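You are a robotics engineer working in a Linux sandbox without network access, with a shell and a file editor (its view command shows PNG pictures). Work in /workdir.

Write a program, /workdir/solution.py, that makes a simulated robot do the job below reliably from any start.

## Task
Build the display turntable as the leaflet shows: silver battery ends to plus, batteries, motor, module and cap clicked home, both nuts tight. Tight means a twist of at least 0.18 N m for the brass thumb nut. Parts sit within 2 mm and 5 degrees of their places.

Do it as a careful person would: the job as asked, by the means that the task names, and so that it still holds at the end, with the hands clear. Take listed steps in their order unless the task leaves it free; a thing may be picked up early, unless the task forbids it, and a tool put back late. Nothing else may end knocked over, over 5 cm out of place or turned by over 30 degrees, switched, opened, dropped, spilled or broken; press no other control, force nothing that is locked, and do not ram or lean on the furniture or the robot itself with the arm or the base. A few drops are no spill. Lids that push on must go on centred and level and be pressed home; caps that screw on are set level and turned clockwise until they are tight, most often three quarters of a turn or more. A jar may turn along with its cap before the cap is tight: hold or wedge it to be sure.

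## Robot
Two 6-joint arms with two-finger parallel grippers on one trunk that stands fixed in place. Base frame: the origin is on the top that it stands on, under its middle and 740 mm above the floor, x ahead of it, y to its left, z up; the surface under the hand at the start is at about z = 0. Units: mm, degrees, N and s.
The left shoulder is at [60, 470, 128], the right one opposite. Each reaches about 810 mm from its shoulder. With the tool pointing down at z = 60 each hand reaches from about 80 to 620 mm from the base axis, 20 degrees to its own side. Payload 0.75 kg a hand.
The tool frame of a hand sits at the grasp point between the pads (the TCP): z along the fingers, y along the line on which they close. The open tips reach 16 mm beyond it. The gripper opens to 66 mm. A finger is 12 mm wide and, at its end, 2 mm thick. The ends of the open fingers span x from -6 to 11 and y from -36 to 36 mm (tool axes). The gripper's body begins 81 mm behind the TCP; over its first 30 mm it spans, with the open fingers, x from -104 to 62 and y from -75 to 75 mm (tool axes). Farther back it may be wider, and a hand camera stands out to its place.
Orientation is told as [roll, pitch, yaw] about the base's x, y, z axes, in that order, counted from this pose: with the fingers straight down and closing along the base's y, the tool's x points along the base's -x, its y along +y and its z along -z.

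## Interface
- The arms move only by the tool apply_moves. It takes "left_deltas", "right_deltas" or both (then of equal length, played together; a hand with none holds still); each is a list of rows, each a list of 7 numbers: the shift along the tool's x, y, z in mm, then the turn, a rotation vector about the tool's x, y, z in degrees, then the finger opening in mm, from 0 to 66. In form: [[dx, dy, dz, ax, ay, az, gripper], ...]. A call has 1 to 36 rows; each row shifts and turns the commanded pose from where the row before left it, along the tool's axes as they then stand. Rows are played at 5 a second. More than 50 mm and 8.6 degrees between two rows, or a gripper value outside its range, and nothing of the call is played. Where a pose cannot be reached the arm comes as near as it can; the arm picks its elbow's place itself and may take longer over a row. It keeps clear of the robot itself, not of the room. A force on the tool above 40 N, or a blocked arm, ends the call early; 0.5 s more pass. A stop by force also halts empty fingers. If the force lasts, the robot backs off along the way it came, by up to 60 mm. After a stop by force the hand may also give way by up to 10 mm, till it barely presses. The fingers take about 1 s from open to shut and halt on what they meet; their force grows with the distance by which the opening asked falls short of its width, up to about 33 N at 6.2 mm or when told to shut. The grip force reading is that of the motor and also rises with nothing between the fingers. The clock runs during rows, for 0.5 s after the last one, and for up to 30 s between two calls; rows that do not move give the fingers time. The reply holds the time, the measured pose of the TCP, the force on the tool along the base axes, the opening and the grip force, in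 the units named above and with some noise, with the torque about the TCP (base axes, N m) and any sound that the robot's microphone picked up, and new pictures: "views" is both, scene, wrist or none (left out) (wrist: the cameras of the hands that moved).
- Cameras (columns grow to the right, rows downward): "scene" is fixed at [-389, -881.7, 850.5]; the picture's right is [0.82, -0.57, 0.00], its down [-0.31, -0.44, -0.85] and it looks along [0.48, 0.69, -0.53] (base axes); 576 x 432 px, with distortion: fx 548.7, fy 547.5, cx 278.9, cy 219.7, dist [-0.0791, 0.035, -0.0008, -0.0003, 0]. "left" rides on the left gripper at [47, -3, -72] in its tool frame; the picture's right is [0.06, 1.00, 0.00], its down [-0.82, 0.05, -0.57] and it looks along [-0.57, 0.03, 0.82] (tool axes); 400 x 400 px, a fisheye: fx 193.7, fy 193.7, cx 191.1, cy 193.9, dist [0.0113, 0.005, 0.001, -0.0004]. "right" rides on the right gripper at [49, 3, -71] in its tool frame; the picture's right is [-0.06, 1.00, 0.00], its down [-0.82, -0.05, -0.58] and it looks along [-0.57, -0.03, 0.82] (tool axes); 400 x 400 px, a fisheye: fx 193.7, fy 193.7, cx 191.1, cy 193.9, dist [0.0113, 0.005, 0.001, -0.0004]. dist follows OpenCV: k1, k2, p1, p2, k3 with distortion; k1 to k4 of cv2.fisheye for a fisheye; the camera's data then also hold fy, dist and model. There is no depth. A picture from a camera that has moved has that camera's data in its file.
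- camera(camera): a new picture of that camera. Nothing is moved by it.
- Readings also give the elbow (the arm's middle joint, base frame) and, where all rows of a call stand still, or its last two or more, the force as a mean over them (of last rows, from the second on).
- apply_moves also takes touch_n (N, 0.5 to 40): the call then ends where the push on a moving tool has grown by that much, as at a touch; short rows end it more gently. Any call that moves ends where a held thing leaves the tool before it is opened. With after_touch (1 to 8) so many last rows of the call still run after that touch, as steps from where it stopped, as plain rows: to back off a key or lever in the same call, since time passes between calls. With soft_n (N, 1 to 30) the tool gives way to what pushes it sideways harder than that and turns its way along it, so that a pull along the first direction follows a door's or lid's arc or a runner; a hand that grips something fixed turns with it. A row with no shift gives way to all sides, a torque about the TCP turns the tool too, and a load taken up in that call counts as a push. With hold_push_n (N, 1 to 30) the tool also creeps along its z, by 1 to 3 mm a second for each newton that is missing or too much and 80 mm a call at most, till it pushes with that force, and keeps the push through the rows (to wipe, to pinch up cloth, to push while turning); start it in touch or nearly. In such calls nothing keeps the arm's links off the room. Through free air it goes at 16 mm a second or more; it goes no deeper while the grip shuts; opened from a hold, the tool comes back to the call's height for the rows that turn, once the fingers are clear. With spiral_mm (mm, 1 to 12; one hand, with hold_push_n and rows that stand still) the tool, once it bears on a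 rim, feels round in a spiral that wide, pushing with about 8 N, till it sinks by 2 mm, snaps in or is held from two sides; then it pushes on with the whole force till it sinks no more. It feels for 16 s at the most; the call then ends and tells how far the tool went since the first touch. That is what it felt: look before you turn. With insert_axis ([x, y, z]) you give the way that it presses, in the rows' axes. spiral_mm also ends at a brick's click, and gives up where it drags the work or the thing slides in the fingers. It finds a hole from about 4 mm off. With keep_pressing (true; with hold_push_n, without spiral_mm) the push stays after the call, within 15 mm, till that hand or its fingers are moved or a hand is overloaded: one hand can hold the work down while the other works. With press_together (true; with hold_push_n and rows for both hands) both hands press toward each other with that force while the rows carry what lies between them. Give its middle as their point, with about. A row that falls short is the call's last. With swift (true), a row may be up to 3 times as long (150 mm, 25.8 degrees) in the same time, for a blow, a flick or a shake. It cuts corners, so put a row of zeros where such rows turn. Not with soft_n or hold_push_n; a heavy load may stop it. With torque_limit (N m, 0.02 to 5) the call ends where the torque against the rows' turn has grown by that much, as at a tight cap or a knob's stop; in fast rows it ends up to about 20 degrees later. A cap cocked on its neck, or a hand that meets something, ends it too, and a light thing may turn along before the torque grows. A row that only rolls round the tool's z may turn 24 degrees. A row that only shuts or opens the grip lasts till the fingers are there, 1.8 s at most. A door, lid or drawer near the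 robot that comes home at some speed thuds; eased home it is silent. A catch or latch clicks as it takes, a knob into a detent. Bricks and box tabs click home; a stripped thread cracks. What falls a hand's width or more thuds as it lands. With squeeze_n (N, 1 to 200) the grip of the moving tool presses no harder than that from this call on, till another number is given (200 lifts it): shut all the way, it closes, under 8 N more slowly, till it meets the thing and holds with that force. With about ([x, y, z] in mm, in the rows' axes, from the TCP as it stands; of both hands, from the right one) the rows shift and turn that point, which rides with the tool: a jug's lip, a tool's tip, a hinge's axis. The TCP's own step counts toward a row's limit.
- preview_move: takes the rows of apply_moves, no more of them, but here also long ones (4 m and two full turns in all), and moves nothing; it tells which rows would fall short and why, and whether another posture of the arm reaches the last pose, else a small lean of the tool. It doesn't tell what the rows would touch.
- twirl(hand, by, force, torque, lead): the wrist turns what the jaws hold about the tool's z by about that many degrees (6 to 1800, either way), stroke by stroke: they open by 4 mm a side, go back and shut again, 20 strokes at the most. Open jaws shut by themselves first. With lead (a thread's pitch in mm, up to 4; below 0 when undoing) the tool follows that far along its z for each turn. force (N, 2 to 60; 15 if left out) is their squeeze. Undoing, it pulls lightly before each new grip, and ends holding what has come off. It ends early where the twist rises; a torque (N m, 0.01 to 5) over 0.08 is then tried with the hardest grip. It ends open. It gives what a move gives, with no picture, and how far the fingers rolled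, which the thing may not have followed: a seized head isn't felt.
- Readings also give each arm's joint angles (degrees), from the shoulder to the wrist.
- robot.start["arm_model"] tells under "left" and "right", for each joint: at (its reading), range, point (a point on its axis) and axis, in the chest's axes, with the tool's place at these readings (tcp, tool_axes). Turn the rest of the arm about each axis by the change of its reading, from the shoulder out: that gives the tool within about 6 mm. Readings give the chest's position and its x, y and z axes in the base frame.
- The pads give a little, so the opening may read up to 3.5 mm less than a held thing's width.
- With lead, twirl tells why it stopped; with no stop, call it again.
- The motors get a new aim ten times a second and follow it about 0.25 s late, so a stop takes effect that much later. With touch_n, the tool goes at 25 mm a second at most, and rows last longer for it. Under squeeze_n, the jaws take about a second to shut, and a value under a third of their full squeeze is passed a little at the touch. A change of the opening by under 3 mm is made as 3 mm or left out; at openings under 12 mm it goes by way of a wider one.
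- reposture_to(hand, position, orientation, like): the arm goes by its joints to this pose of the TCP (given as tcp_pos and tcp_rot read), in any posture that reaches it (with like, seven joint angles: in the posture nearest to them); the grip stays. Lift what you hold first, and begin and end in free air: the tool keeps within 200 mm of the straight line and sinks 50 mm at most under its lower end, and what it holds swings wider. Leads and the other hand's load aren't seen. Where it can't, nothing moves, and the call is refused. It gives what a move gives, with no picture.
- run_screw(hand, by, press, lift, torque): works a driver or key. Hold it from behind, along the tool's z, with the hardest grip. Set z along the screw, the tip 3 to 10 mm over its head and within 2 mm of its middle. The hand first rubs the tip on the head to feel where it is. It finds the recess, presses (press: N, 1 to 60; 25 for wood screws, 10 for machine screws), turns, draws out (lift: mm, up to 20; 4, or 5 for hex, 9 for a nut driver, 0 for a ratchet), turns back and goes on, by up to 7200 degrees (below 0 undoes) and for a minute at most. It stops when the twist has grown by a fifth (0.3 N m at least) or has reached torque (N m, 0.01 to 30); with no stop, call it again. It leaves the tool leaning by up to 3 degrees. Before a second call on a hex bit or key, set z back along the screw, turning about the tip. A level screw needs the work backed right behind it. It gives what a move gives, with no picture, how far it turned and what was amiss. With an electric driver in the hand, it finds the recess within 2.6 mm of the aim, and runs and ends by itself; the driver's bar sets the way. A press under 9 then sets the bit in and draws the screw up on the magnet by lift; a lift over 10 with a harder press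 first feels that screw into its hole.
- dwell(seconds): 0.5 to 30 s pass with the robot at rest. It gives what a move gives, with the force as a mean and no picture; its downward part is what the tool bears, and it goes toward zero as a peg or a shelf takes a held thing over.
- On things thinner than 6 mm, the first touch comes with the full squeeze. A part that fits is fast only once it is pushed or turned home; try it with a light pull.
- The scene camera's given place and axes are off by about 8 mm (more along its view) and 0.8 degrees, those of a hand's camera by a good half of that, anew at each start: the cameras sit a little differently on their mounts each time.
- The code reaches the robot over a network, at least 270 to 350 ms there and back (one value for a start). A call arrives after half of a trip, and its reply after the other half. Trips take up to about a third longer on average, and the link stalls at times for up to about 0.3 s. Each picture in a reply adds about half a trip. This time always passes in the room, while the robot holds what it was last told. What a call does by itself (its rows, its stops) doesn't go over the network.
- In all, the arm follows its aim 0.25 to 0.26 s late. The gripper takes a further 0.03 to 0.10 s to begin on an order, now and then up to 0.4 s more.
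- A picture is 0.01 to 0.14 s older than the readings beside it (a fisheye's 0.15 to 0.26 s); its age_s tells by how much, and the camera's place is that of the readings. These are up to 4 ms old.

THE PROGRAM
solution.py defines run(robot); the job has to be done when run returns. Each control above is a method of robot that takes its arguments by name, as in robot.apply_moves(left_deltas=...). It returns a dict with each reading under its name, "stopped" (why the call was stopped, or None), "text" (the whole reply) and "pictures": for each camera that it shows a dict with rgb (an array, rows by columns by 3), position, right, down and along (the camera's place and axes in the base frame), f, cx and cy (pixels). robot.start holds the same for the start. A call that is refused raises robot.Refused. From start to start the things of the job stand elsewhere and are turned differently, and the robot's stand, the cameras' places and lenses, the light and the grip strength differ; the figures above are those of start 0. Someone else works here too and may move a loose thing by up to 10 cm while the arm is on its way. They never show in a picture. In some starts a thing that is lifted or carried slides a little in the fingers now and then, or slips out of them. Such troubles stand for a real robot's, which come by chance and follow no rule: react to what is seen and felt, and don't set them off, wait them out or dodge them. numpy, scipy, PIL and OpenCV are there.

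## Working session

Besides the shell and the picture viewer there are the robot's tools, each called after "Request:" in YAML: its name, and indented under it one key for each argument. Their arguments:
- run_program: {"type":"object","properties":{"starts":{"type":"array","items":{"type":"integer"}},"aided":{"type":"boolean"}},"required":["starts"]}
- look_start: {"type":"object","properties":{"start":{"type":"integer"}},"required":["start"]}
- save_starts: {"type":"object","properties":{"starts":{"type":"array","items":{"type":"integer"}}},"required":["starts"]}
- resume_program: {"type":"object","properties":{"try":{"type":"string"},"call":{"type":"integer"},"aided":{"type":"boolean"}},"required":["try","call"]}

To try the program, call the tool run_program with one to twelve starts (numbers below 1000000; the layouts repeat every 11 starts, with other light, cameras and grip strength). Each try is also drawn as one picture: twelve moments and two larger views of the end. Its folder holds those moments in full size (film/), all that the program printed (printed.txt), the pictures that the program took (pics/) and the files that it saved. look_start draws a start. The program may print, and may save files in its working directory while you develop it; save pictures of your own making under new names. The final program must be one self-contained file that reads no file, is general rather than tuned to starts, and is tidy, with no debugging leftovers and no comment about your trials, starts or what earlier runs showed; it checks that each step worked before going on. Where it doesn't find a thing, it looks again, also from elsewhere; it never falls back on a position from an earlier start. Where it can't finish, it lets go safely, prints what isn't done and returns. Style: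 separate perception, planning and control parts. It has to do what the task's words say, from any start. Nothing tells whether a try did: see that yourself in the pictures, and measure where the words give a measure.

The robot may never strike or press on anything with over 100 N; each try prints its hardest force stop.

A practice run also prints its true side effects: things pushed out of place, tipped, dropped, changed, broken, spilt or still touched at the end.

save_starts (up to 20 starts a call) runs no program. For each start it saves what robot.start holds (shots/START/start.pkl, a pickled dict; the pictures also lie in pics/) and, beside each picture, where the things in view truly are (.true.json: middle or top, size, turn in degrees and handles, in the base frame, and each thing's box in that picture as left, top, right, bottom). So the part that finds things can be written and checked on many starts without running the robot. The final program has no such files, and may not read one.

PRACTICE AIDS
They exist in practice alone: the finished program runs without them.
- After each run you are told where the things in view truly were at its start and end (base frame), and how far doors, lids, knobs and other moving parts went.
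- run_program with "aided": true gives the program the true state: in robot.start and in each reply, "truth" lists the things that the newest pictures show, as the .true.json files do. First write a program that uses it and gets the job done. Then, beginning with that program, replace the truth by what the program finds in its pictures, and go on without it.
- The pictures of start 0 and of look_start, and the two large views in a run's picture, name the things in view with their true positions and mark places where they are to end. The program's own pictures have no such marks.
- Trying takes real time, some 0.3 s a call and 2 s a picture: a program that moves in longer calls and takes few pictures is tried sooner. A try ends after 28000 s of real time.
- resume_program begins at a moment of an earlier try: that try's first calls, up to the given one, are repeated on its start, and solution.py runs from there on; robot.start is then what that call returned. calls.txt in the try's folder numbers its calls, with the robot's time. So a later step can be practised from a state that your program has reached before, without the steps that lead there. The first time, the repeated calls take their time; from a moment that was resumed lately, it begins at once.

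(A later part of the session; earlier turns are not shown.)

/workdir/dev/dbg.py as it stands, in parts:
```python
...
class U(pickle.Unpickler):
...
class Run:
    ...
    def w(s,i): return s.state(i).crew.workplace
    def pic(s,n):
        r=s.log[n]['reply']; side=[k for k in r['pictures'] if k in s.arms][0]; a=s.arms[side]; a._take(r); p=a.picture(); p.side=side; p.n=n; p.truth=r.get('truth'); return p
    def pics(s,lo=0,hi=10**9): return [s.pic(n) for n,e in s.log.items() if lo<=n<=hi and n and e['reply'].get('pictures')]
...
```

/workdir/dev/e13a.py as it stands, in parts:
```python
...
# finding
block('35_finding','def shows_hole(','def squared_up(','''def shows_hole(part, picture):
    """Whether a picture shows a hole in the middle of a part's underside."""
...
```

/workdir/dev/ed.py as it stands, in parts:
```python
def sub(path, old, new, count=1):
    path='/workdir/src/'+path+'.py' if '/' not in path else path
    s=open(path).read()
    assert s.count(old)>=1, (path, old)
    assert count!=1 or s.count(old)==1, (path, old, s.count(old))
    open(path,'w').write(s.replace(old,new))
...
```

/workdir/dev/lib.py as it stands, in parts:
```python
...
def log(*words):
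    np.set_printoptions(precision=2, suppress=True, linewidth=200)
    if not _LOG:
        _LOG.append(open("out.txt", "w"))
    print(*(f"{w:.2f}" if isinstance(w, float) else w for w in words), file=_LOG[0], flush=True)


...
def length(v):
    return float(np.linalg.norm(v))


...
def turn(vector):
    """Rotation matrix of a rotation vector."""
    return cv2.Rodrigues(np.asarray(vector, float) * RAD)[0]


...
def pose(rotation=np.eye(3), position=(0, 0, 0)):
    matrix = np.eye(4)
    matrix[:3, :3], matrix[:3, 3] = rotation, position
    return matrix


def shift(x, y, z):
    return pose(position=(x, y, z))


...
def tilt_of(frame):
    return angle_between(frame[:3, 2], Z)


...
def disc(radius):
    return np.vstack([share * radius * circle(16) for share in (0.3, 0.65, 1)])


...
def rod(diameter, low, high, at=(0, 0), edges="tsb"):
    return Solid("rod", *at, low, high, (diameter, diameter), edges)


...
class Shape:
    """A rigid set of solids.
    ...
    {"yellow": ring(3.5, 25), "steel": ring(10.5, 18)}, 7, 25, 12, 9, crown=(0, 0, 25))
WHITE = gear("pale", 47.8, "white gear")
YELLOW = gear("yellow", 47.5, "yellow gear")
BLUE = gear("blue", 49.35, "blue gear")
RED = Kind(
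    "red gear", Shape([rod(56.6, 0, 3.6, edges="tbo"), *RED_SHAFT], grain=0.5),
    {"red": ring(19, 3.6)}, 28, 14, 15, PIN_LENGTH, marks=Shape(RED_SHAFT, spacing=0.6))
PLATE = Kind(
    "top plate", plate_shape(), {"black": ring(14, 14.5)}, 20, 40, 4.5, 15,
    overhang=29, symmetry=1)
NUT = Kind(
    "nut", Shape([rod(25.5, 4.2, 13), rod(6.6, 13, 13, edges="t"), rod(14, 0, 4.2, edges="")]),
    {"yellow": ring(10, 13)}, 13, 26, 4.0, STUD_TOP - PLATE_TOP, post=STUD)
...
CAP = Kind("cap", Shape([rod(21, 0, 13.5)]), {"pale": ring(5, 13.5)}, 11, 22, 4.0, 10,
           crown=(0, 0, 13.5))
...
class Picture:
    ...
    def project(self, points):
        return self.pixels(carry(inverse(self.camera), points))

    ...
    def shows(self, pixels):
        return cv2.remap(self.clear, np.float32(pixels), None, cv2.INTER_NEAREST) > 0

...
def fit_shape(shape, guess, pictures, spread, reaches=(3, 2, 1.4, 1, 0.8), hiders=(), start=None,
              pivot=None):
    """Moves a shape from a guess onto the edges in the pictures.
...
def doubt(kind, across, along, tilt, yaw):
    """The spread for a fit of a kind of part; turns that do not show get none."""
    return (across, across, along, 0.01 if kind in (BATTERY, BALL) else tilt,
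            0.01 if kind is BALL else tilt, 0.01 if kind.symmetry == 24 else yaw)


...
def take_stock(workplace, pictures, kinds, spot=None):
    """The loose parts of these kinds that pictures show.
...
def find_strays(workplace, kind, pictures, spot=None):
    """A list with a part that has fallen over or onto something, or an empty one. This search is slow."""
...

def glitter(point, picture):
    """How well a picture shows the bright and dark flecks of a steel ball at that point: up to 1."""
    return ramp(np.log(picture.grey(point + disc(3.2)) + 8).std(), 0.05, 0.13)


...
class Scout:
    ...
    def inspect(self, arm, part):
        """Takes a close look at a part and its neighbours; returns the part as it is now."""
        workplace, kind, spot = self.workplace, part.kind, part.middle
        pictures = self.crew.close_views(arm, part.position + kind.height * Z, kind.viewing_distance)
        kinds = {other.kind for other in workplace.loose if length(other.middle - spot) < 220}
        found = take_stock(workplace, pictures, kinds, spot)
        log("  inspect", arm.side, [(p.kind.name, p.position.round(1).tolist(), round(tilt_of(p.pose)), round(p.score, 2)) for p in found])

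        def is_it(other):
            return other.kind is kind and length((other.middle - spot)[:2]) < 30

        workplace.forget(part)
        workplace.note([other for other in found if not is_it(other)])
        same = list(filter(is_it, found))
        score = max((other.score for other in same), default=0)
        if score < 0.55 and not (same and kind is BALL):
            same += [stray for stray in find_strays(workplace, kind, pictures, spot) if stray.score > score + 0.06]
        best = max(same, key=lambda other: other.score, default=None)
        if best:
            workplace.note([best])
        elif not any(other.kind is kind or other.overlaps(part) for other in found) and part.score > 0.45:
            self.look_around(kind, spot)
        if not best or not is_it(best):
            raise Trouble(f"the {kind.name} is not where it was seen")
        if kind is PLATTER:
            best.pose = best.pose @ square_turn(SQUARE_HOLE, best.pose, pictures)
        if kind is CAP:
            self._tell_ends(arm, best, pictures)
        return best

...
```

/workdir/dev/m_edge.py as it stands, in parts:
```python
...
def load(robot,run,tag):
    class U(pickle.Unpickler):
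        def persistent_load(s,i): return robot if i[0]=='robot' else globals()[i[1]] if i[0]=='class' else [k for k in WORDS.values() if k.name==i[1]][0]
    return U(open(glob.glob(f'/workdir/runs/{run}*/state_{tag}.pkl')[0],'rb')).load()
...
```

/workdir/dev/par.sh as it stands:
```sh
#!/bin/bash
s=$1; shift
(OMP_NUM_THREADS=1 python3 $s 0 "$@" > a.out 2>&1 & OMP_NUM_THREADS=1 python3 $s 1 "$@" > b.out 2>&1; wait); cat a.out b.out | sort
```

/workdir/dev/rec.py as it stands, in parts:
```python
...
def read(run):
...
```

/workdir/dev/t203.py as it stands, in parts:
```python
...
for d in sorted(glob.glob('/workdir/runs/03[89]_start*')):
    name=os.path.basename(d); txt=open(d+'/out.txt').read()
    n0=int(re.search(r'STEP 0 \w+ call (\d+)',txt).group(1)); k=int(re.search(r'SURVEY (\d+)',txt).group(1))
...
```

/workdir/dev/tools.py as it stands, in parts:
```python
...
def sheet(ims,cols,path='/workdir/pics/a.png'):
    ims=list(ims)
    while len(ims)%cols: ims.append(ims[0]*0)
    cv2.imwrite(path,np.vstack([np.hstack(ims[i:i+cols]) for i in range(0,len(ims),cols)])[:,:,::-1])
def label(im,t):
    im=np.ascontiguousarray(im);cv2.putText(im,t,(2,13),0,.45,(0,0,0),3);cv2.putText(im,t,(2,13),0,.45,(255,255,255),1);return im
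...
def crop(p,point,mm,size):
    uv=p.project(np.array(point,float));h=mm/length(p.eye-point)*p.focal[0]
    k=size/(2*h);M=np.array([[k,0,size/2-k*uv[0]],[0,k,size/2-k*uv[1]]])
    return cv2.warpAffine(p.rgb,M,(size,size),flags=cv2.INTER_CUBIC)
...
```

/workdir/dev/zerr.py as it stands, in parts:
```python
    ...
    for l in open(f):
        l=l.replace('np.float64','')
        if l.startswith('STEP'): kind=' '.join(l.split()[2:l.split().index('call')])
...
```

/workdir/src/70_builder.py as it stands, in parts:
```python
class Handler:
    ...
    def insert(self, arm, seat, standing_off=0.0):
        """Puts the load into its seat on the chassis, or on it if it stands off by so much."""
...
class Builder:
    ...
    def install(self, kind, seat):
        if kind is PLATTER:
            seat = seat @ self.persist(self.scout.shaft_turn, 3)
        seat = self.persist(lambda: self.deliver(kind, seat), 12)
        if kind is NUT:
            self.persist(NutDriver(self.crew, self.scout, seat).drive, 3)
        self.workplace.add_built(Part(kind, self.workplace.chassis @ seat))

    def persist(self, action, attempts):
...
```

```bash
cd /workdir/dev; cat > t207.py <<'EOF'
from dbg import *
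import re,os
WORDS={'battery':'battery','module':'module','motor':'motor','white gear':'white','yellow gear':'yellow gear','blue gear':'blue','red gear':'red d','top plate':'top plate','nut':'nut','ball':'ball','platter':'platter','cap':'cap'}
tot=0
for d in sorted(glob.glob('/workdir/runs/03[5-9]_start*')+glob.glob('/workdir/runs/04[01]_start*')):
    L=open(d+'/out.txt').read().splitlines(); tot+=sum(l.startswith('  closed') for l in L)
    for i,l in enumerate(L):
        if l.startswith('LOST'):
            m=re.match(r'LOST ([a-z ]+) (\[.*?\])',l); n=[int(re.search(r'(?:!! |pic |call )(\d+)',x).group(1)) for x in L[:i] if re.search(r'(?:!! |pic |call )(\d+)',x)][-1]
            R=Run(os.path.basename(d),n,n+40); seen=[]
            h=np.array(m.group(2).strip('[]').split(),float)
            for k,e in R.log.items():
                for t in e['reply'].get('truth') or []:
                    if WORDS[m.group(1)] in t['name'] and e['reply'].get('pictures') and length((t['centre']-h)[:2])<200 and k>n:
                        x=(tuple(int(v) for v in t['centre']),t['tilt'])
                        if not any(length(np.subtract(x[0],s[0]))<6 for s in seen): seen.append(x)
            print(os.path.basename(d),m.group(1),h.round(),seen[:3])
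print(tot)
EOF
python3 t207.py
```

```text
036_start25 top plate [438. 275. 183.] [((430, 259, 25), 5)]
036_start27 platter [ 491. -378.   63.] [((504, -368, 19), 0), ((502, -368, 47), 0)]
036_start28 top plate [346. 199. 167.] [((325, 203, 25), 3), ((323, 203, 53), 3), ((329, 200, 48), 1)]
038_start34 top plate [417. 361. 144.] [((421, 388, 18), 0), ((420, 389, 45), 0)]
038_start42 platter [406. -70. 124.] [((411, -112, 19), 0), ((411, -112, 48), 0)]
039_start46 motor [323.  14. 150.] []
039_start52 top plate [487. 442.  59.] [((495, 440, 18), 0), ((494, 440, 44), 0)]
039_start55 nut [178. 188.  59.] [((255, 189, 79), 0), ((179, 186, 17), 0), ((178, 186, 46), 0)]
039_start55 platter [235. -74. 143.] [((239, -70, 19), 0), ((239, -69, 45), 0), ((313, 109, 142), 0)]
040_start56 nut [201. 361.  59.] [((166, 343, 7), 180)]
041_start75 nut [ 282. -110.   74.] [((282, -80, 17), 0), ((282, -81, 46), 0), ((210, -59, 40), 1)]
041_start76 nut [189.  46.  58.] [((255, 38, 79), 0), ((189, 51, 17), 0), ((188, 50, 45), 0)]
041_start77 battery [206. 530.  39.] [((222, 536, 7), 114), ((223, 536, 37), 113)]
1058
```

```bash
cd /workdir/dev; cat > t208.py <<'EOF'
from dbg import *
class P(pickle.Pickler):
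    def persistent_id(s,o):
        if isinstance(o,Kind): return ('kind',o.name)
cases=[];ims=[]
for run,lo,hi,test in (('040_start56',100,700,lambda t:t['tilt']>170),('041_start74',1150,1185,lambda t:t['tilt']>170),('041_start74',1040,1150,lambda t:50<t['tilt']<120),('041_start74',900,1043,lambda t:t['tilt']<5 and t['centre'][2]<20),('041_start76',900,1500,lambda t:t['tilt']<5 and t['centre'][2]<20)):
    R=Run(run,lo,hi); w=R.w(9 if lo>800 else 3); ps=[]
    for n,e in R.log.items():
        r=e['reply']
        if not n or not r.get('pictures'): continue
        T=[t for t in r.get('truth') or [] if 'nut' in t['name'] and test(t) and t['centre'][2]<20]
        if not T: continue
        p=R.pic(n); T.sort(key=lambda t:length(p.eye-t['centre'])); c=np.array(T[0]['centre'],float); d=length(p.eye-c)
        if p.shows(p.project(c+disc(18))[None]).all() and d<260:
            p.__dict__.pop('clear'); p.t=T[0]; ps.append(p)
    ps.sort(key=lambda p:length(p.eye-p.t['centre']))
    print(run,[(p.n,round(length(p.eye-p.t['centre']))) for p in ps[:12]],ps[0].t)
    cases.append((run,w,ps[:12]))
    ims+=[label(crop(p,p.t['centre'],30,200),f'{run[-2:]} {p.n} {length(p.eye-p.t["centre"]):.0f} {p.t["tilt"]}') for p in ps[:6]]
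    while len(ims)%6: ims.append(ims[0]*0)
P(open('nut_cases.pkl','wb')).dump(cases); sheet(ims,6)
EOF
python3 t208.py
```

```text
040_start56 [(102, 125), (388, 130), (165, 140), (376, 147), (177, 156), (370, 178), (372, 179), (109, 197), (107, 202), (105, 211), (648, 223), (565, 223)] {'name': 'brass thumb nut', 'centre': [166.0, 343.0, 7.0], 'size': [26.0, 26.0, 13.0], 'yaw': -26.0, 'tilt': 180, 'foot_top_z': [0.0, 13.0]}
041_start74 [(1169, 132), (1168, 146), (1167, 161)] {'name': 'brass thumb nut', 'centre': [179.0, 31.0, 7.0], 'size': [26.0, 26.0, 13.0], 'yaw': -168.0, 'tilt': 180, 'foot_top_z': [0.0, 13.0]}
041_start74 [(1137, 99), (1073, 140), (1128, 143), (1107, 146), (1121, 147), (1111, 153), (1071, 157), (1109, 165), (1119, 167), (1113, 205), (1117, 207), (1115, 214)] {'name': 'brass thumb nut', 'centre': [201.0, 378.0, 13.0], 'size': [26.0, 26.0, 13.0], 'yaw': -90.0, 'tilt': 90, 'foot_top_z': [-1.0, 27.0]}
041_start74 [(921, 137), (920, 141), (919, 157)] {'name': 'brass thumb nut', 'centre': [217.0, 186.0, 17.0], 'size': [26.0, 26.0, 13.0], 'yaw': 124.0, 'tilt': 0, 'foot_top_z': [10.0, 23.0]}
041_start76 [(1425, 134), (1426, 135), (1021, 138), (1403, 139), (1402, 143), (1371, 145), (1020, 147), (1370, 153), (1019, 155), (1401, 156), (1423, 157), (1369, 165)] {'name': 'brass thumb nut', 'centre': [189.0, 51.0, 17.0], 'size': [26.0, 26.0, 13.0], 'yaw': 134.0, 'tilt': 0, 'foot_top_z': [10.0, 23.0]}
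```

View /workdir/pics/a.png

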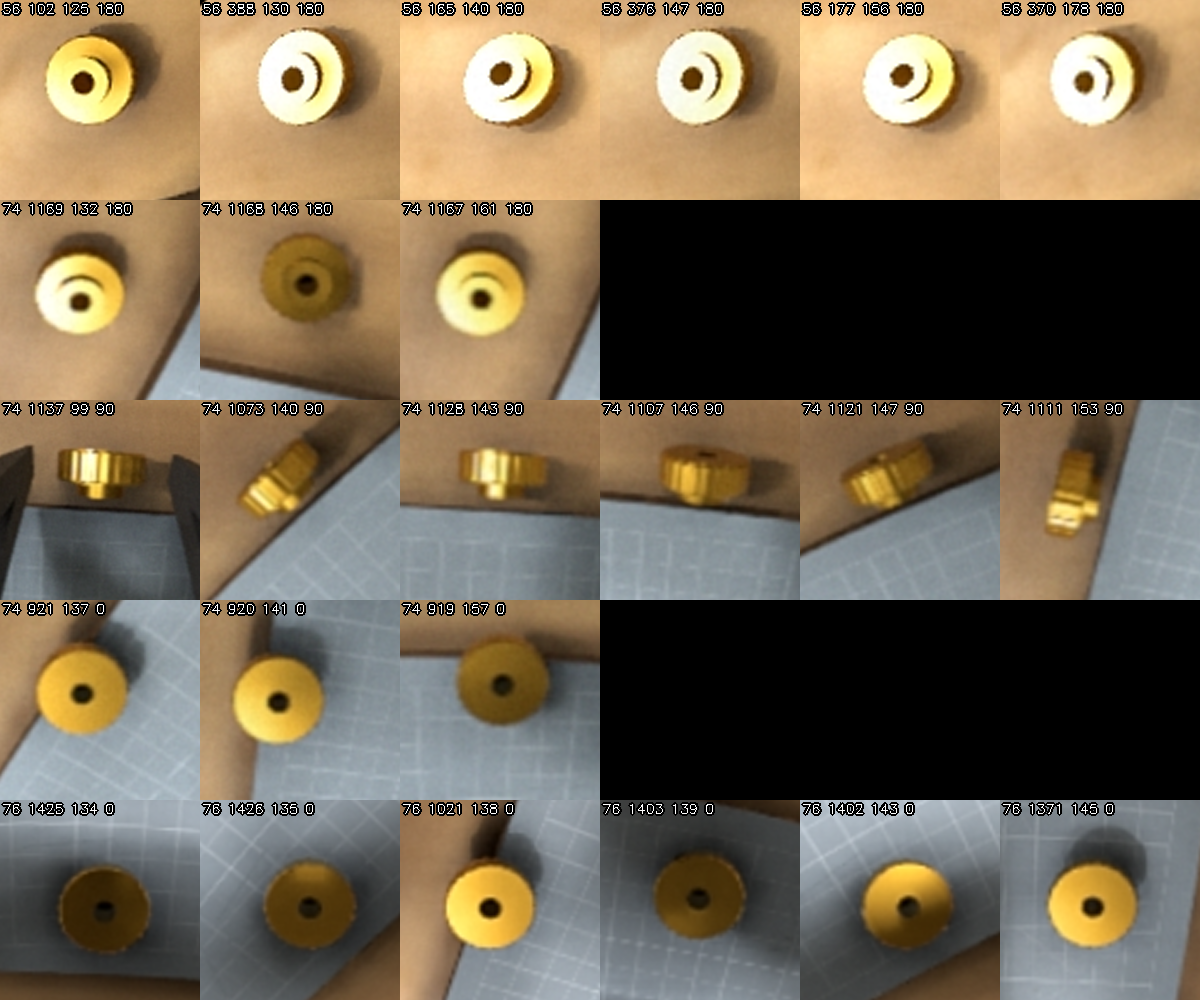

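```bash
cd /workdir; sed -n '/^class Solid/,/^class Fingers/p' src/10_geometry.py
```

```text
class Solid:
    """An upright rod, a box or a ball.

    `edges` names the edges that show well in pictures: t(op), s(ide), b(ottom); with o only
    those that lie on the outline. A solid without height is a mark on a face.
    """

    def __init__(self, kind, x, y, low, high, size, edges, clear=False):
        self.kind, self.edges, self.clear = kind, edges, clear
        self.centre = np.array([x, y, (low + high) / 2], float)
        self.half = np.array([size[0] / 2, size[1] / 2, max((high - low) / 2, 0.01)])
        self.is_mark = high == low

    def rims(self, spacing):
        """Points on the sharp edges: rows of (point, tangent, one face normal, the other)."""
        rows = []
        if self.kind == "rod":
            out = circle(int(np.clip(2 * np.pi * self.half[0] / spacing, 12, 90)))
            for letter, up in (("t", Z), ("b", -Z)):
                if letter in self.edges:
                    rows += [(self.centre + self.half * (n + up), np.cross(Z, n), up, n)
                             for n in out]
        elif self.kind == "box":
            for along, across, up in ((X, Y, Z), (Y, X, Z), (Z, X, Y)):
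                reach = self.half @ along
                count = int(np.clip(2 * reach / spacing, 2, 45))
                places = np.linspace(-1, 1, count) * max(reach - 1.2, reach / 2)
                for a, b in itertools.product((1, -1), repeat=2):
                    if ("s" if along is Z else "t" if b > 0 else "b") in self.edges:
                        start = self.centre + self.half * (a * across + b * up)
                        rows += [(start + s * along, along, b * up, a * across) for s in places]
        return np.array(rows).reshape(-1, 4, 3)

    def flanks(self, eye, spacing):
        """Points where the rounded surface turns away from the eye, in the same form."""
        to_eye, radius = eye - self.centre, self.half[0]
        if self.kind == "ball":
            sine = min(radius / length(to_eye), 0.99)
            ring = circle(32) @ turn_between(Z, to_eye).T
            out = ring * np.sqrt(1 - sine ** 2) + unit(to_eye) * sine
            return np.stack([self.centre + radius * out, np.cross(unit(to_eye), ring), out, out], 1)
        distance = length(to_eye[:2])
        if self.kind != "rod" or "s" not in self.edges or distance < 1.5 * radius:
            return np.zeros((0, 4, 3))
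        count = max(2, int(2 * self.half[2] / spacing))
        heights = np.linspace(-1, 1, count)[:, None] * (self.half[2] - 0.8) * Z
        angles = heading(to_eye) * RAD + np.array([1, -1]) * np.arccos(radius / distance)
        out = np.repeat(np.c_[np.cos(angles), np.sin(angles), [0, 0]], count, axis=0)
        points = self.centre + radius * out + np.tile(heights, (2, 1))
        return np.stack([points, np.broadcast_to(Z, out.shape), out, out], 1)

    def skin(self):
        """A few points that span the solid."""
        count = int(np.clip(self.half[0] * 0.8, 8, 32))
        if self.kind == "box":
            ring = circle(8 * (count // 8))
            ring /= abs(ring).max(1, keepdims=True)
        else:
            ring = circle(count)
        return np.vstack([self.centre + self.half * (ring + up) for up in (Z, -Z)])


def rod(diameter, low, high, at=(0, 0), edges="tsb"):
    return Solid("rod", *at, low, high, (diameter, diameter), edges)


def box(size, low, high, at=(0, 0), edges="tsb", clear=False):
    return Solid("box", *at, low, high, size, edges, clear)


class Shape:
    """A rigid set of solids.

    `grain` is the blur in mm that evens out its teeth, `swell` how much larger it may look.
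    """

    def __init__(self, solids, spacing=1.5, grain=0.0, swell=0.15):
        self.solids, self.spacing, self.grain, self.swell = solids, spacing, grain, swell + 0.25 * grain
        rims = [solid.rims(spacing) for solid in solids]
        self.rims = np.concatenate(rims)
        self.rim_owner = np.repeat(np.arange(len(solids)), [len(r) for r in rims])
        self.is_mark = np.array([s.is_mark for s in solids])
        self.outline_only = np.array(["o" in s.edges for s in solids])
        self.bodies = np.flatnonzero(~self.is_mark)
        self.centres = np.array([s.centre for s in solids])[self.bodies, None]
        self.halves = np.array([s.half for s in solids])[self.bodies, None]
        self.round_axes = np.array([[s.kind != "box", s.kind != "box", s.kind == "ball"]
                                    for s in solids])[self.bodies, None]
        self.opaque = np.array([not s.clear for s in solids])[self.bodies, None]
        self.skin = np.vstack([solids[k].skin() for k in self.bodies])

    def contour(self, eye):
        """Edge points seen from the eye: points, tangents, outward directions, solids."""
        front = np.einsum("nfk,nk->nf", self.rims[:, 2:], eye - self.rims[:, 0]) > 0
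        seen = np.where(self.outline_only[self.rim_owner], front[:, 0] ^ front[:, 1],
                        front[:, 0] | (front[:, 1] & ~self.is_mark[self.rim_owner]))
        flanks = [solid.flanks(eye, self.spacing) for solid in self.solids]
        rows = np.concatenate([self.rims[seen]] + flanks)
        owner = np.r_[self.rim_owner[seen],
                      np.repeat(np.arange(len(flanks)), [len(f) for f in flanks])]
        entry = self.entries(eye, rows[:, 0], 0.3)
        entry[self.bodies[:, None] == owner] = np.inf
        free = entry.min(0) > 1 - 2.0 / np.linalg.norm(rows[:, 0] - eye, axis=1)
        rows, owner = rows[free], owner[free]
        outward = rows[:, 3] + rows[:, 2] * ~self.is_mark[owner, None]
        return rows[:, 0], rows[:, 1], outward, owner

    def entries(self, eye, points, margin=0.0):
        """For each body, the share of the way from the eye to each point where it is met."""
        half = self.halves + margin
        start, way = (eye - self.centres) / half, (points - eye) / half
        way = np.where(abs(way) < 1e-9, 1e-9, way)
        one, other = (-1 - start) / way, (1 - start) / way
        enter, leave = np.minimum(one, other).max(-1), np.maximum(one, other).min(-1)
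        start, way = start * self.round_axes, way * self.round_axes
        a, b = (way * way).sum(-1) + 1e-12, (way * start).sum(-1)
        root = np.sqrt(np.maximum(b * b - a * ((start * start).sum(-1) - 1), 0))
        enter, leave = np.maximum(enter, (-b - root) / a), np.minimum(leave, (root - b) / a)
        return np.where((leave > enter) & (leave > 0) & self.opaque, enter, np.inf)

    def hides(self, eye, points, margin):
        entry = self.entries(eye, points, margin).min(0)
        return entry < 1 - 2.0 * margin / np.linalg.norm(points - eye, axis=1)

    def distance(self, points):
        """Signed distance of each point from the shape."""
        offset = abs(points - self.centres)
        radial = np.linalg.norm(offset * self.round_axes, axis=-1, keepdims=True)
        excess = np.where(self.round_axes, [0, -1e3, -1e3] + radial, offset) - self.halves
        outside = np.linalg.norm(np.maximum(excess, 0), axis=-1)
        return (outside + np.minimum(excess.max(-1), 0)).min(0)


class LaidShape:
    """A shape laid on its side: its z points along x, at that height over the ground."""

    def __init__(self, shape, height):
        self.shape, self.grain, self.swell = shape, shape.grain, shape.swell
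        self.frame = shift(0, 0, height) @ pitch(90)
        self.back = inverse(self.frame)
        self.skin = carry(self.frame, shape.skin)

    def contour(self, eye):
        points, tangents, outward, owner = self.shape.contour(carry(self.back, eye))
        axes = self.frame[:3, :3].T
        return carry(self.frame, points), tangents @ axes, outward @ axes, owner

    def hides(self, eye, points, margin):
        return self.shape.hides(carry(self.back, eye), carry(self.back, points), margin)

    def distance(self, points):
        return self.shape.distance(carry(self.back, points))


class Fingers:
```

```bash
cd /workdir/dev; cat > t209.py <<'EOF'
# inspections of nuts: the pictures and the pose found
from dbg import *
import re,os
class P(pickle.Pickler):
    def persistent_id(s,o):
        if isinstance(o,Kind): return ('kind',o.name)
cases=[]
for d in sorted(glob.glob('/workdir/runs/03[89]_start*')+glob.glob('/workdir/runs/04[01]_start*')):
    txt=open(d+'/out.txt').read()
    for step in (9,10):
        m=re.search(rf'STEP {step} nut call (\d+)',txt)
        if not m: continue
        n=int(m.group(1)); R=Run(os.path.basename(d),n,n+24); w=R.w(step); ps=R.pics(n+1,n+24)[:2]
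        if len(ps)<2 or ps[0].side!=ps[1].side: continue
        T=[t for t in ps[1].truth if 'nut' in t['name'] and t['centre'][2]<22 and length(ps[1].eye-t['centre'])<200]
        if not T or length(ps[0].eye-ps[1].eye)>150: continue
        t=min(T,key=lambda t:length(ps[1].eye-t['centre']))
        cases.append((os.path.basename(d),w,ps,t))
print(len(cases),sorted(c[3]['tilt'] for c in cases))
old=U(open('nut_cases.pkl','rb')).load()
for (run,w,ps),pairs in zip(old,([(102,388),(165,376),(177,370),(109,107)],[(1167,1168),(1168,1169)],[(1071,1073),(1107,1109),(1119,1121),(1111,1113)])):
    for pr in pairs: q=[p for p in ps if p.n in pr]; cases.append((run+str(pr),w,q,q[0].t))
P(open('nut_insp.pkl','wb')).dump(cases)
EOF
python3 t209.py
```

```text
71 [0, 0, 0, 0, 0, 0, 0, 0, 0, 0, 0, 0, 0, 0, 0, 0, 0, 0, 0, 0, 0, 0, 0, 0, 0, 0, 0, 0, 0, 0, 0, 0, 0, 0, 0, 0, 0, 0, 0, 0, 0, 0, 0, 0, 0, 0, 0, 0, 0, 0, 42, 43, 44, 44, 44, 44, 46, 47, 47, 48, 48, 48, 48, 48, 49, 49, 50, 50, 51, 54, 90]
```

```bash
cd /workdir/dev; cat > t210.py <<'EOF'
from dbg import *
import sys
cases=U(open('nut_insp.pkl','rb')).load()[int(sys.argv[1])::2]
disc_=rod(25.5,4.2,13); 
FULL=Shape([disc_,rod(6.6,13,13,edges='t'),rod(14,0,4.2,edges='sb'),rod(6.6,0,0,edges='b')])
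HUB=Shape([rod(25.5,4.2,13,edges=''),rod(14,0,4.2,edges='sb')],spacing=.6)
FLIP=shift(0,0,17.2)@pose(turn(X*180))
for name,w,ps,t in cases:
    spot=np.array(t['centre'],float); w.loose=[p for p in w.loose if p.kind is not NUT]; w.built=[p for p in w.built if p.kind is not NUT]
    found=[p for p in take_stock(w,ps,[NUT],spot) if p.kind is NUT and length((p.middle-spot)[:2])<30]
    sc=max([p.score for p in found],default=0)
    if sc<.55: found+=[s for s in find_strays(w,NUT,ps,spot) if s.score>sc+.06]
    if not found: print(name,t['tilt'],'none'); continue
    b=max(found,key=lambda p:p.score); out=[]
    for fl in (np.eye(4),FLIP):
        f=fit_shape(FULL,b.pose@fl,ps,doubt(NUT,2,2,3,1),(2,1.4,1,.8)); h=fit_shape(HUB,f.pose,ps,doubt(NUT,.3,.3,.3,1),(1,.8))
        out.append(f'[{tilt_of(f.pose):.0f} {f.score:.2f}/{f.points} hub {h.score:.2f}/{h.points} ={h.score*h.points:.0f}]')
    print(f"{t['tilt']:3d}",name[-14:],f'{b.score:.2f}',*out,flush=True)
EOF
sed -i 's/^def log.*/def log(*a): pass/' /dev/null; ./par.sh t210.py | grep -v strays | awk 'NR%3==0 || NR>48' | cut -c1-130
```

```text
  0 038_start34 0.70 [1 0.69/200 hub 0.00/0 =0] [178 0.46/264 hub 0.15/174 =26]
  0 038_start36 0.72 [4 0.70/193 hub 0.00/0 =0] [174 0.51/258 hub 0.03/174 =5]
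  0 038_start38 0.68 [2 0.65/196 hub 0.00/0 =0] [175 0.48/260 hub 0.05/174 =8]
  0 038_start39 0.77 [2 0.75/193 hub 0.00/0 =0] [177 0.56/258 hub 0.06/174 =10]
  0 038_start41 0.72 [4 0.68/192 hub 0.00/0 =0] [174 0.51/256 hub 0.10/174 =17]
  0 038_start43 0.74 [4 0.71/189 hub 0.00/0 =0] [174 0.53/254 hub 0.03/174 =6]
  0 039_start45 0.63 [2 0.73/199 hub 0.00/0 =0] [178 0.49/266 hub 0.16/174 =28]
  0 039_start47 0.76 [5 0.73/191 hub 0.00/0 =0] [174 0.54/255 hub 0.04/174 =7]
  0 039_start49 0.75 [3 0.68/192 hub 0.00/0 =0] [175 0.50/258 hub 0.03/174 =6]
  0 039_start51 0.71 [3 0.68/193 hub 0.00/0 =0] [173 0.52/258 hub 0.08/174 =14]
  0 039_start52 0.72 [1 0.69/194 hub 0.00/0 =0] [176 0.52/259 hub 0.03/174 =5]
  0 039_start54 0.76 [2 0.72/192 hub 0.00/0 =0] [176 0.53/258 hub 0.03/174 =5]
  0 040_start62 0.73 [5 0.70/190 hub 0.00/0 =0] [173 0.55/255 hub 0.10/174 =18]
  0 040_start66 0.74 [1 0.71/194 hub 0.00/0 =0] [177 0.52/259 hub 0.06/174 =10]
  0 041_start72 0.76 [1 0.74/193 hub 0.00/0 =0] [177 0.56/259 hub 0.07/174 =11]
  0 041_start76 0.72 [1 0.68/193 hub 0.00/0 =0] [175 0.50/258 hub 0.02/174 =4]
  0 041_start77 0.74 [1 0.71/194 hub 0.00/0 =0] [177 0.53/258 hub 0.08/174 =14]
  0 041_start78 0.75 [3 0.74/194 hub 0.00/0 =0] [175 0.55/260 hub 0.04/174 =7]
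 42 041_start69 0.67 [43 0.69/205 hub 0.66/14 =9] [136 0.50/256 hub 0.23/174 =40]
 43 041_start72 0.61 [41 0.62/201 hub 0.00/0 =0] [138 0.46/256 hub 0.26/174 =45]
 44 040_start64 0.64 [45 0.66/201 hub 0.00/0 =0] [135 0.46/257 hub 0.20/174 =34]
 44 041_start71 0.67 [43 0.69/200 hub 0.00/0 =0] [135 0.49/256 hub 0.19/174 =32]
 44 041_start75 0.63 [41 0.65/200 hub 0.00/0 =0] [137 0.46/255 hub 0.18/174 =31]
 44 041_start77 0.66 [41 0.67/201 hub 0.00/0 =0] [138 0.49/256 hub 0.24/174 =41]
 46 040_start57 0.60 [48 0.61/200 hub 0.00/0 =0] [131 0.44/255 hub 0.23/174 =39]
 47 038_start35 0.63 [47 0.65/207 hub 0.78/17 =13] [133 0.48/257 hub 0.25/174 =43]
 47 041_start75 0.66 [44 0.67/200 hub 0.00/0 =0] [134 0.47/256 hub 0.19/174 =32]
 48 038_start35 0.62 [47 0.63/207 hub 0.71/17 =12] [132 0.46/256 hub 0.25/174 =43]
 48 041_start68 0.55 [43 0.56/207 hub 0.76/13 =10] [135 0.40/257 hub 0.23/174 =40]
 48 041_start68 0.59 [46 0.61/201 hub 0.00/0 =0] [134 0.43/257 hub 0.23/174 =39]
 48 041_start73 0.66 [47 0.69/206 hub 0.80/12 =10] [132 0.50/256 hub 0.23/174 =40]
 48 041_start78 0.67 [47 0.69/200 hub 0.00/0 =0] [132 0.50/266 hub 0.25/174 =43]
 49 040_start57 0.66 [47 0.68/208 hub 0.76/17 =13] [132 0.50/256 hub 0.25/174 =43]
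 49 040_start62 0.65 [47 0.68/207 hub 0.80/15 =12] [132 0.50/256 hub 0.30/174 =52]
 50 038_start42 0.60 [51 0.63/210 hub 0.73/25 =18] [129 0.46/256 hub 0.24/174 =42]
 50 040_start64 0.69 [50 0.71/207 hub 0.78/15 =12] [129 0.52/255 hub 0.22/174 =38]
 51 039_start53 0.60 [52 0.62/212 hub 0.65/27 =17] [128 0.45/251 hub 0.25/174 =44]
 54 040_start63 0.66 [55 0.68/204 hub 0.63/10 =6] [124 0.50/255 hub 0.23/174 =39]
 90 041_start71 0.60 [46 0.58/201 hub 0.00/0 =0] [133 0.40/256 hub 0.11/174 =19]
 90 74(1071, 1073) 0.52 [90 0.31/220 hub 0.06/174 =10] [89 0.45/209 hub 0.32/83 =27]
 90 74(1107, 1109) 0.44 [21 0.44/182 hub 0.00/0 =0] [159 0.35/251 hub 0.04/174 =7]
 90 74(1119, 1121) 0.46 [91 0.40/221 hub 0.34/85 =29] [90 0.33/233 hub 0.13/174 =22]
041_start74(1111, 1113) 90 none
180 74(1167, 1168) 0.58 [4 0.63/196 hub 0.00/0 =0] [179 0.60/261 hub 0.45/174 =78]
180 74(1168, 1169) 0.63 [178 0.61/262 hub 0.51/174 =89] [3 0.59/196 hub 0.00/0 =0]
180 rt56(102, 388) 0.68 [2 0.62/196 hub 0.00/0 =0] [179 0.61/261 hub 0.34/174 =60]
180 rt56(109, 107) 0.76 [4 0.75/195 hub 0.00/0 =0] [176 0.68/261 hub 0.45/174 =78]
180 rt56(165, 376) 0.63 [179 0.64/264 hub 0.24/174 =42] [2 0.69/199 hub 0.00/0 =0]
180 rt56(177, 370) 0.65 [179 0.66/265 hub 0.23/174 =40] [2 0.73/200 hub 0.00/0 =0]sed: couldn't edit /dev/null: not a regular file
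```

```bash
cd /workdir; python3 - <<'EOF'
import sys; sys.path.insert(0,'dev')
from ed import *
sub('20_kit','''Shape([rod(25.5, 4.2, 13), rod(6.6, 13, 13, edges="t"), rod(14, 0, 4.2, edges="")]),''','''Shape([rod(25.5, 4.2, 13), rod(14, 0, 4.2, edges="sb"),
                  rod(6.6, 13, 13, edges="t"), rod(6.6, 0, 0, edges="b")]),''')
sub('35_finding','''def glitter(''','''def hub_told(nut, pictures):
    """A nut's pose as it is, or turned over about its disc if the pictures show the hub on that side."""
    over = nut.pose @ shift(0, 0, 17.2) @ pose(turn(X * 180))
    fits = [fit_shape(NUT.shape, frame, pictures, doubt(NUT, 2, 2, 2, 1), (2, 1.4, 1, 0.8))
            for frame in (nut.pose, over)]
    as_is, turned = (fit.score * fit.points ** 0.55 for fit in fits)
    log("  hub", as_is, turned)
    return fits[1].pose if turned > as_is else nut.pose


def glitter(''')
sub('60_crew','''        if kind is CAP:
            self._tell_ends''','''        if kind is NUT:
            best.pose = hub_told(best, pictures)
        if kind is CAP:
            self._tell_ends''')
EOF
sed -n '/def rims/,/elif self.kind == "box"/p' src/10_geometry.py | tail -8
for s in 68:3 72:2 78:3; do echo == $s; awk -v a="^STEP ${s#*:} " -v b="^STEP $((${s#*:}+1)) " '$0~a{f=1} $0~b{f=0} f' runs/041_start${s%:*}/out.txt | grep -v "glide\|push" | sed 's/np.float64//g' | cut -c1-210 | head -36; grep DROP runs/041_start${s%:*}/out.txt; done
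```

```text
        rows = []
        if self.kind == "rod":
            out = circle(int(np.clip(2 * np.pi * self.half[0] / spacing, 12, 90)))
            for letter, up in (("t", Z), ("b", -Z)):
                if letter in self.edges:
                    rows += [(self.centre + self.half * (n + up), np.cross(Z, n), up, n)
                             for n in out]
        elif self.kind == "box":
== 68:3
STEP 3 motor call 315 sim 635.10 wall 525.35 cpu 89.42
  inspect left [('nut', [204.5, 72.9, 6.2], 48, (0.53)), ('ball', [240.0, 135.9, 10.7], 0, (0.44))]
  strays [([192.0, 42.0, 25.0], 155, (0.14)), ([189.0, 50.0, 21.0], 152, (0.13)), ([189.0, 50.0, 21.0], 152, (0.13))]
TROUBLE the motor is not where it was seen
  tight travel 15.00 [554.16 430.17 169.31] [144.36 553.31 189.15] 106.71 32.00 10.59
  no view the left arm finds no clear way to [144. 553. 189.]
SURVEY 17 [('platter', [410.0, -218.0, 10.0], (0.79)), ('red gear', [349.0, -350.0, 10.0], (0.71)), ('blue gear', [435.0, -335.0, 10.0], (0.74)), ('top plate', [418.0, 283.0, 10.0], (0.69)), ('white gear', [264
  strays [([203.0, -93.0, 118.0], 178, (0.39)), ([207.0, -102.0, 98.0], 49, (0.28)), ([207.0, -102.0, 98.0], 49, (0.27))]
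SURVEY 20 [('platter', [407.0, -218.0, 12.0], (0.79)), ('red gear', [349.0, -350.0, 10.0], (0.77)), ('blue gear', [434.0, -335.0, 10.0], (0.72)), ('top plate', [418.0, 283.0, 11.0], (0.69)), ('white gear', [264
  strays [([195.0, 84.0, 19.0], 119, (0.41)), ([197.0, 75.0, 20.0], 157, (0.41)), ([195.0, 83.0, 18.0], 119, (0.37))]
TROUBLE no motor is to be seen
  tight travel 59.04 [328.3  539.9  161.25] [173.33 532.19 159.73] 72.91 11.51 10.51
  tight travel 99.73 [173.65 533.49 162.4 ] [153.61  71.47 155.  ] 49.28 11.80 10.80
SURVEY 22 [('platter', [410.0, -218.0, 10.0], (0.81)), ('red gear', [349.0, -350.0, 10.0], (0.75)), ('blue gear', [434.0, -335.0, 10.0], (0.75)), ('top plate', [418.0, 282.0, 10.0], (0.7)), ('white gear', [264.
  strays [([198.0, 71.0, 25.0], 179, (0.43)), ([199.0, 70.0, 28.0], 164, (0.28)), ([194.0, 94.0, 27.0], 156, (0.28))]
SURVEY 16 [('platter', [410.0, -218.0, 10.0], (0.8)), ('red gear', [349.0, -350.0, 10.0], (0.77)), ('blue gear', [435.0, -335.0, 10.0], (0.75)), ('top plate', [417.0, 284.0, 11.0], (0.67)), ('white gear', [264.
  strays [([199.0, -202.0, 23.0], 142, (0.37)), ([199.0, -203.0, 22.0], 148, (0.35)), ([191.0, -203.0, 25.0], 146, (0.31))]
TROUBLE no motor is to be seen
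  tight travel 15.00 [554.57 429.78 170.1 ] [144.36 553.31 189.15] 106.86 32.00 10.59
  no view the left arm finds no clear way to [144. 553. 189.]
SURVEY 17 [('platter', [410.0, -218.0, 10.0], (0.81)), ('red gear', [349.0, -350.0, 10.0], (0.72)), ('blue gear', [435.0, -335.0, 10.0], (0.75)), ('top plate', [418.0, 283.0, 10.0], (0.69)), ('white gear', [264
  strays [([200.0, -109.0, 40.0], 149, (0.33)), ([199.0, -109.0, 40.0], 148, (0.33)), ([214.0, -117.0, 38.0], 170, (0.31))]
SURVEY 20 [('platter', [410.0, -218.0, 10.0], (0.8)), ('red gear', [349.0, -351.0, 10.0], (0.76)), ('blue gear', [433.0, -335.0, 10.0], (0.73)), ('top plate', [418.0, 283.0, 11.0], (0.7)), ('white gear', [264.0
  strays [([195.0, 80.0, 25.0], 142, (0.43)), ([194.0, 84.0, 22.0], 123, (0.4)), ([194.0, 83.0, 20.0], 122, (0.38))]
TROUBLE no motor is to be seen
  tight travel 59.04 [329.01 539.7  161.16] [173.33 532.19 159.73] 73.40 11.76 10.76
  tight travel 99.62 [173.31 532.43 162.46] [153.61  71.47 155.  ] 49.32 17.72 12.12
SURVEY 22 [('platter', [410.0, -218.0, 10.0], (0.81)), ('red gear', [349.0, -350.0, 10.0], (0.74)), ('blue gear', [435.0, -335.0, 10.0], (0.75)), ('top plate', [418.0, 283.0, 10.0], (0.71)), ('white gear', [264
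  inspect right [('white gear', [239.9, -266.9, 9.1], 0, (0.44)), ('white gear', [264.4, -210.3, 11.3], 0, (0.41)), ('yellow gear', [209.4, -131.0, 8.4], 0, (0.73)), ('nut', [202.3, -209.9, 5.7], 48, (0.53))]
  strays [([201.0, -214.0, 36.0], 164, (0.29)), ([193.0, -213.0, 37.0], 141, (0.2)), ([193.0, -213.0, 38.0], 144, (0.19))]
TROUBLE the motor is not where it was seen
SURVEY 16 [('platter', [410.0, -218.0, 10.0], (0.81)), ('red gear', [350.0, -349.0, 10.0], (0.75)), ('blue gear', [435.0, -335.0, 10.0], (0.76)), ('top plate', [417.0, 284.0, 11.0], (0.69)), ('white gear', [240
  strays [([188.0, -210.0, 26.0], 165, (0.38)), ([194.0, -211.0, 27.0], 167, (0.36)), ([200.0, -203.0, 24.0], 141, (0.35))]
  tight travel 15.00 [554.77 429.98 170.29] [144.36 553.31 189.15] 106.89 32.00 10.59
  no view the left arm finds no clear way to [144. 553. 189.]
SURVEY 17 [('platter', [410.0, -218.0, 10.0], (0.8)), ('red gear', [349.0, -350.0, 10.0], (0.72)), ('blue gear', [435.0, -335.0, 10.0], (0.75)), ('top plate', [418.0, 283.0, 10.0], (0.69)), ('white gear', [240.
DROP motor [-150.36  188.11] 0.36 [([194.0, 205.0, 13.0], 90)]
== 72:2
STEP 2 module call 593 sim 795.60 wall 604.03 cpu 83.94
SURVEY 17 [('platter', [388.0, -259.0, 9.0], (0.81)), ('red gear', [362.0, -384.0, 10.0], (0.75)), ('blue gear', [233.0, -304.0, 10.0], (0.75)), ('top plate', [387.0, 242.0, 11.0], (0.72)), ('white gear', [226.
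  strays [([154.0, 207.0, 8.0], 92, (0.42)), ([160.0, 207.0, 14.0], 177, (0.38)), ([160.0, 207.0, 14.0], 177, (0.38))]
  inspect left [('motor', [177.8, 113.3, 9.8], 52, (0.51))]
  strays [([164.0, 209.0, 19.0], 172, (0.39)), ([164.0, 209.0, 19.0], 172, (0.38)), ([164.0, 209.0, 19.0], 172, (0.38))]
TROUBLE the module is not where it was seen
SURVEY 20 [('platter', [387.0, -258.0, 10.0], (0.81)), ('red gear', [362.0, -385.0, 9.0], (0.76)), ('blue gear', [233.0, -304.0, 10.0], (0.76)), ('top plate', [388.0, 242.0, 12.0], (0.74)), ('white gear', [225.
  strays [([169.0, 208.0, 8.0], 91, (0.55)), ([169.0, 208.0, 8.0], 92, (0.49)), ([162.0, 208.0, 17.0], 157, (0.43))]
  inspect left [('motor', [177.9, 112.1, 8.6], 52, (0.56))]
  strays [([158.0, 209.0, 23.0], 107, (0.4)), ([165.0, 209.0, 21.0], 172, (0.39)), ([165.0, 209.0, 21.0], 170, (0.38))]
  strays [([169.0, 208.0, 9.0], 91, (0.58)), ([169.0, 208.0, 9.0], 91, (0.58)), ([171.0, 209.0, 10.0], 107, (0.5))]
TROUBLE the module is not where it was seen
  inspect left [('motor', [178.1, 112.6, 8.8], 52, (0.58))]
  strays [([155.0, 207.0, 8.0], 87, (0.44)), ([155.0, 207.0, 8.0], 87, (0.44)), ([165.0, 208.0, 18.0], 169, (0.4))]
PLAN module left 10.39 (59.0, 32) (array([231.16, 150.  ,  13.88]), 25.999999999999996)
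  track [ 0.6  -0.72 -0.73  0.87  0.11  2.08] 0.48 0.38 115
  track [ 0.02  1.22 -0.2   1.3   0.12 -3.01] 0.56 0.45 105
  miss [ 0.77 -0.51 -0.81] [ 0.36 -0.88  2.63]
  closed 31.20 [-0.61  0.55  4.73]
  inhand [ 0.02  0.39  0.36 -0.45  0.07  0.03] 0.49 0.46
    pic 667 held [12.79  0.06 16.55] tilt 25.51 w 31.40 [([218.0, 142.0, 49.0], 155)] 
  inspect left [('motor', [177.5, 112.0, 7.7], 51, (0.47))]
  strays [([230.0, 151.0, 25.0], 174, (0.45)), ([230.0, 151.0, 25.0], 173, (0.45)), ([230.0, 151.0, 25.0], 172, (0.45))]
PLAN module left 27.81 (137.0, 18) (array([116.52, 156.58,  18.54]), 102.0)
  track [-0.91  0.47  0.08  0.08 -0.07 -1.13] 0.61 0.49 93
  track [ 0.93 -0.43  0.21 -0.06 -0.89 -0.56] 0.57 0.46 93
  miss [ 1.26 -0.88 -0.53] [-0.23  0.34  2.99]
  closed 17.20 [-0.47  0.62  3.11]
  inhand [-0.03  0.04  0.24 -0.01  0.52 -0.01] 0.52 0.54
    pic 699 held [7.13 0.03 6.83] tilt 103.15 w 17.20 [([104.0, 155.0, 50.0], 103)] 
  inspect left [('motor', [178.3, 111.7, 7.1], 52, (0.56))]
  strays [([123.0, 151.0, 15.0], 89, (0.27)), ([123.0, 151.0, 15.0], 89, (0.26)), ([122.0, 150.0, 15.0], 89, (0.24))]
  strays [([125.0, 153.0, 15.0], 89, (0.43)), ([125.0, 153.0, 14.0], 89, (0.43)), ([125.0, 153.0, 15.0], 89, (0.43))]
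TROUBLE the module is not where it was seen
  inspect left [('motor', [178.5, 112.1, 7.6], 53, (0.54))]
  strays [([116.0, 164.0, 15.0], 92, (0.41)), ([127.0, 151.0, 17.0], 100, (0.39)), ([127.0, 151.0, 17.0], 100, (0.39))]
DROP motor [-150.3   146.92] 0.30 [([153.0, 107.0, 17.0], 50)]
DROP nut [-154.48   71.42] 4.48 [([155.0, 31.0, 11.0], 48)]
DROP module [-155.03  244.34] 5.03 [([146.0, 203.0, 9.0], 90)]
DROP cap [ -32.79 -402.97] 2.97 [([284.0, -449.0, 12.0], 49)]
== 78:3
STEP 3 motor call 359 sim 842.20 wall 591.80 cpu 68.28
  inspect left [('motor', [198.4, 372.4, 6.3], 29, (0.6)), ('ball', [231.2, 304.1, 11.6], 0, (0.63))]
PLAN motor left 8.49 (21.0, 25) (array([139., 105.,   0.]), 0.0)
  track [-0.1   0.96 -0.05  0.25  0.08 -0.  ] 0.64 0.64 80
  track [-0.47  0.14  0.06 -0.1  -0.   -0.  ] 0.51 0.51 93
  miss [-0.01 -0.32  0.24] [-0.17 -1.23  2.95]
  closed 24.30 [-1.29 -1.09  4.08]
  inhand [ 0.46 -0.41 -0.14 -0.54 -1.99  0.  ] 0.53 0.58
    pic 388 held [-4.53  0.62 28.29] tilt 0.91 w 24.30 [([145.0, 101.0, 46.0], 3)] 
  inspect left [('nut', [249.3, 143.5, 11.7], 0, (0.44)), ('ball', [196.8, 95.4, 0.4], 0, (0.59)), ('cap', [199.2, 29.1, -1.7], 0, (0.39))]
  strays [([142.0, 118.0, 17.0], 115, (0.34)), ([142.0, 119.0, 12.0], 95, (0.28)), ([147.0, 122.0, 27.0], 123, (0.25))]
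TROUBLE the motor is not where it was seen
  inspect left [('motor', [138.6, 105.3, -2.8], 0, (0.63)), ('ball', [197.3, 95.5, 0.3], 0, (0.55)), ('cap', [200.6, 31.6, 4.0], 37, (0.48))]
PLAN motor left 0.12 (0.0, 25) None
  track [-0.08 -0.1  -0.07 -0.09  0.69 -0.  ] 0.54 0.21646956 126
TROUBLE the motor has moved
  inspect left [('nut', [249.9, 143.5, 10.8], 0, (0.41)), ('ball', [196.7, 95.0, -0.9], 0, (0.66)), ('cap', [199.2, 28.7, -2.1], 0, (0.41))]
  strays [([143.0, 111.0, 26.0], 152, (0.35)), ([141.0, 118.0, 18.0], 114, (0.35)), ([144.0, 118.0, 19.0], 114, (0.34))]
TROUBLE the motor is not where it was seen
  inspect left [('motor', [138.9, 104.9, -4.4], 0, (0.43)), ('ball', [195.9, 95.8, 0.8], 0, (0.6)), ('cap', [201.7, 31.9, 2.9], 45, (0.49))]
  strays [([137.0, 109.0, 27.0], 163, (0.35)), ([138.0, 105.0, -5.0], 3, (0.34)), ([138.0, 105.0, -5.0], 3, (0.34))]
PLAN motor left 0.13 (0.0, 25) None
  track [-0.03  0.03 -0.    0.04  0.56 -0.  ] 0.64 0.38846445 126
  track [ 0.33  0.06  0.06  0.3   0.54 -0.  ] 0.53 0.34951752 118
  miss [-1.51  0.18 -0.32] [-0.27 -0.51  2.41]
  closed 24.60 [-0.59  0.58  3.9 ]
  inhand [ 0.02 -0.04 -0.42 -0.14 -0.07  0.  ] 0.44 0.42
    pic 431 held [ 0.7   0.3  27.34] tilt 0.83 w 24.30 [([328.0, 97.0, 74.0], 4)] 
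  chassis [-0.12  0.62 -0.1   0.06 -0.16  0.01] 0.62 466
  at [-0.08 -0.14 11.  ]
  down 2.36 
  chassis [ 0.   -0.24  0.11  0.12 -0.14  0.08] 0.62 1009
  seated [-0.22  0.78 -0.85  2.2  -1.66  0.  ] 0.71 1.00 187
DROP motor [-158.37  260.94] 8.37 [([199.0, 370.0, 16.0], 28)]
DROP nut [ -49.07 -403.54] 3.54 [([314.0, -297.0, 12.0], 53)]
DROP module [-89.91 404.71] 4.71 [([272.0, 518.0, 16.0], 29)]
DROP cap [-153.23  -75.03] 3.23 [([198.0, 31.0, 11.0], 85)]
```

```bash
cd /workdir/dev; cat > t211.py <<'EOF'
from dbg import *
import sys
def show(run,lo,hi,word,k=6,far=260,test=lambda t:t['centre'][2]<25):
    R=Run(run,lo,hi); out=[]
    for p in R.pics(lo,hi):
        T=[t for t in p.truth if word in t['name'] and test(t)]
        if T:
            t=min(T,key=lambda t:length(p.eye-t['centre'])); c=np.array(t['centre'],float)
            if length(p.eye-c)<far and p.shows(p.project(c+disc(12))[None]).all(): out.append(label(crop(p,c,40,200),f'{run[-2:]} {p.n} {length(p.eye-c):.0f} {t["tilt"]}'))
    out=out[:k]
    while len(out)%6: out.append(out[0]*0)
    return out
if __name__=='__main__':
    sheet(show('041_start78',392,430,'motor',12)+show('041_start68',100,500,'motor',6)+show('041_start72',620,665,'module',6,170)+show('041_start72',705,760,'module',6,170),6)
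EOF
python3 t211.py
```

```text
(no output)
```

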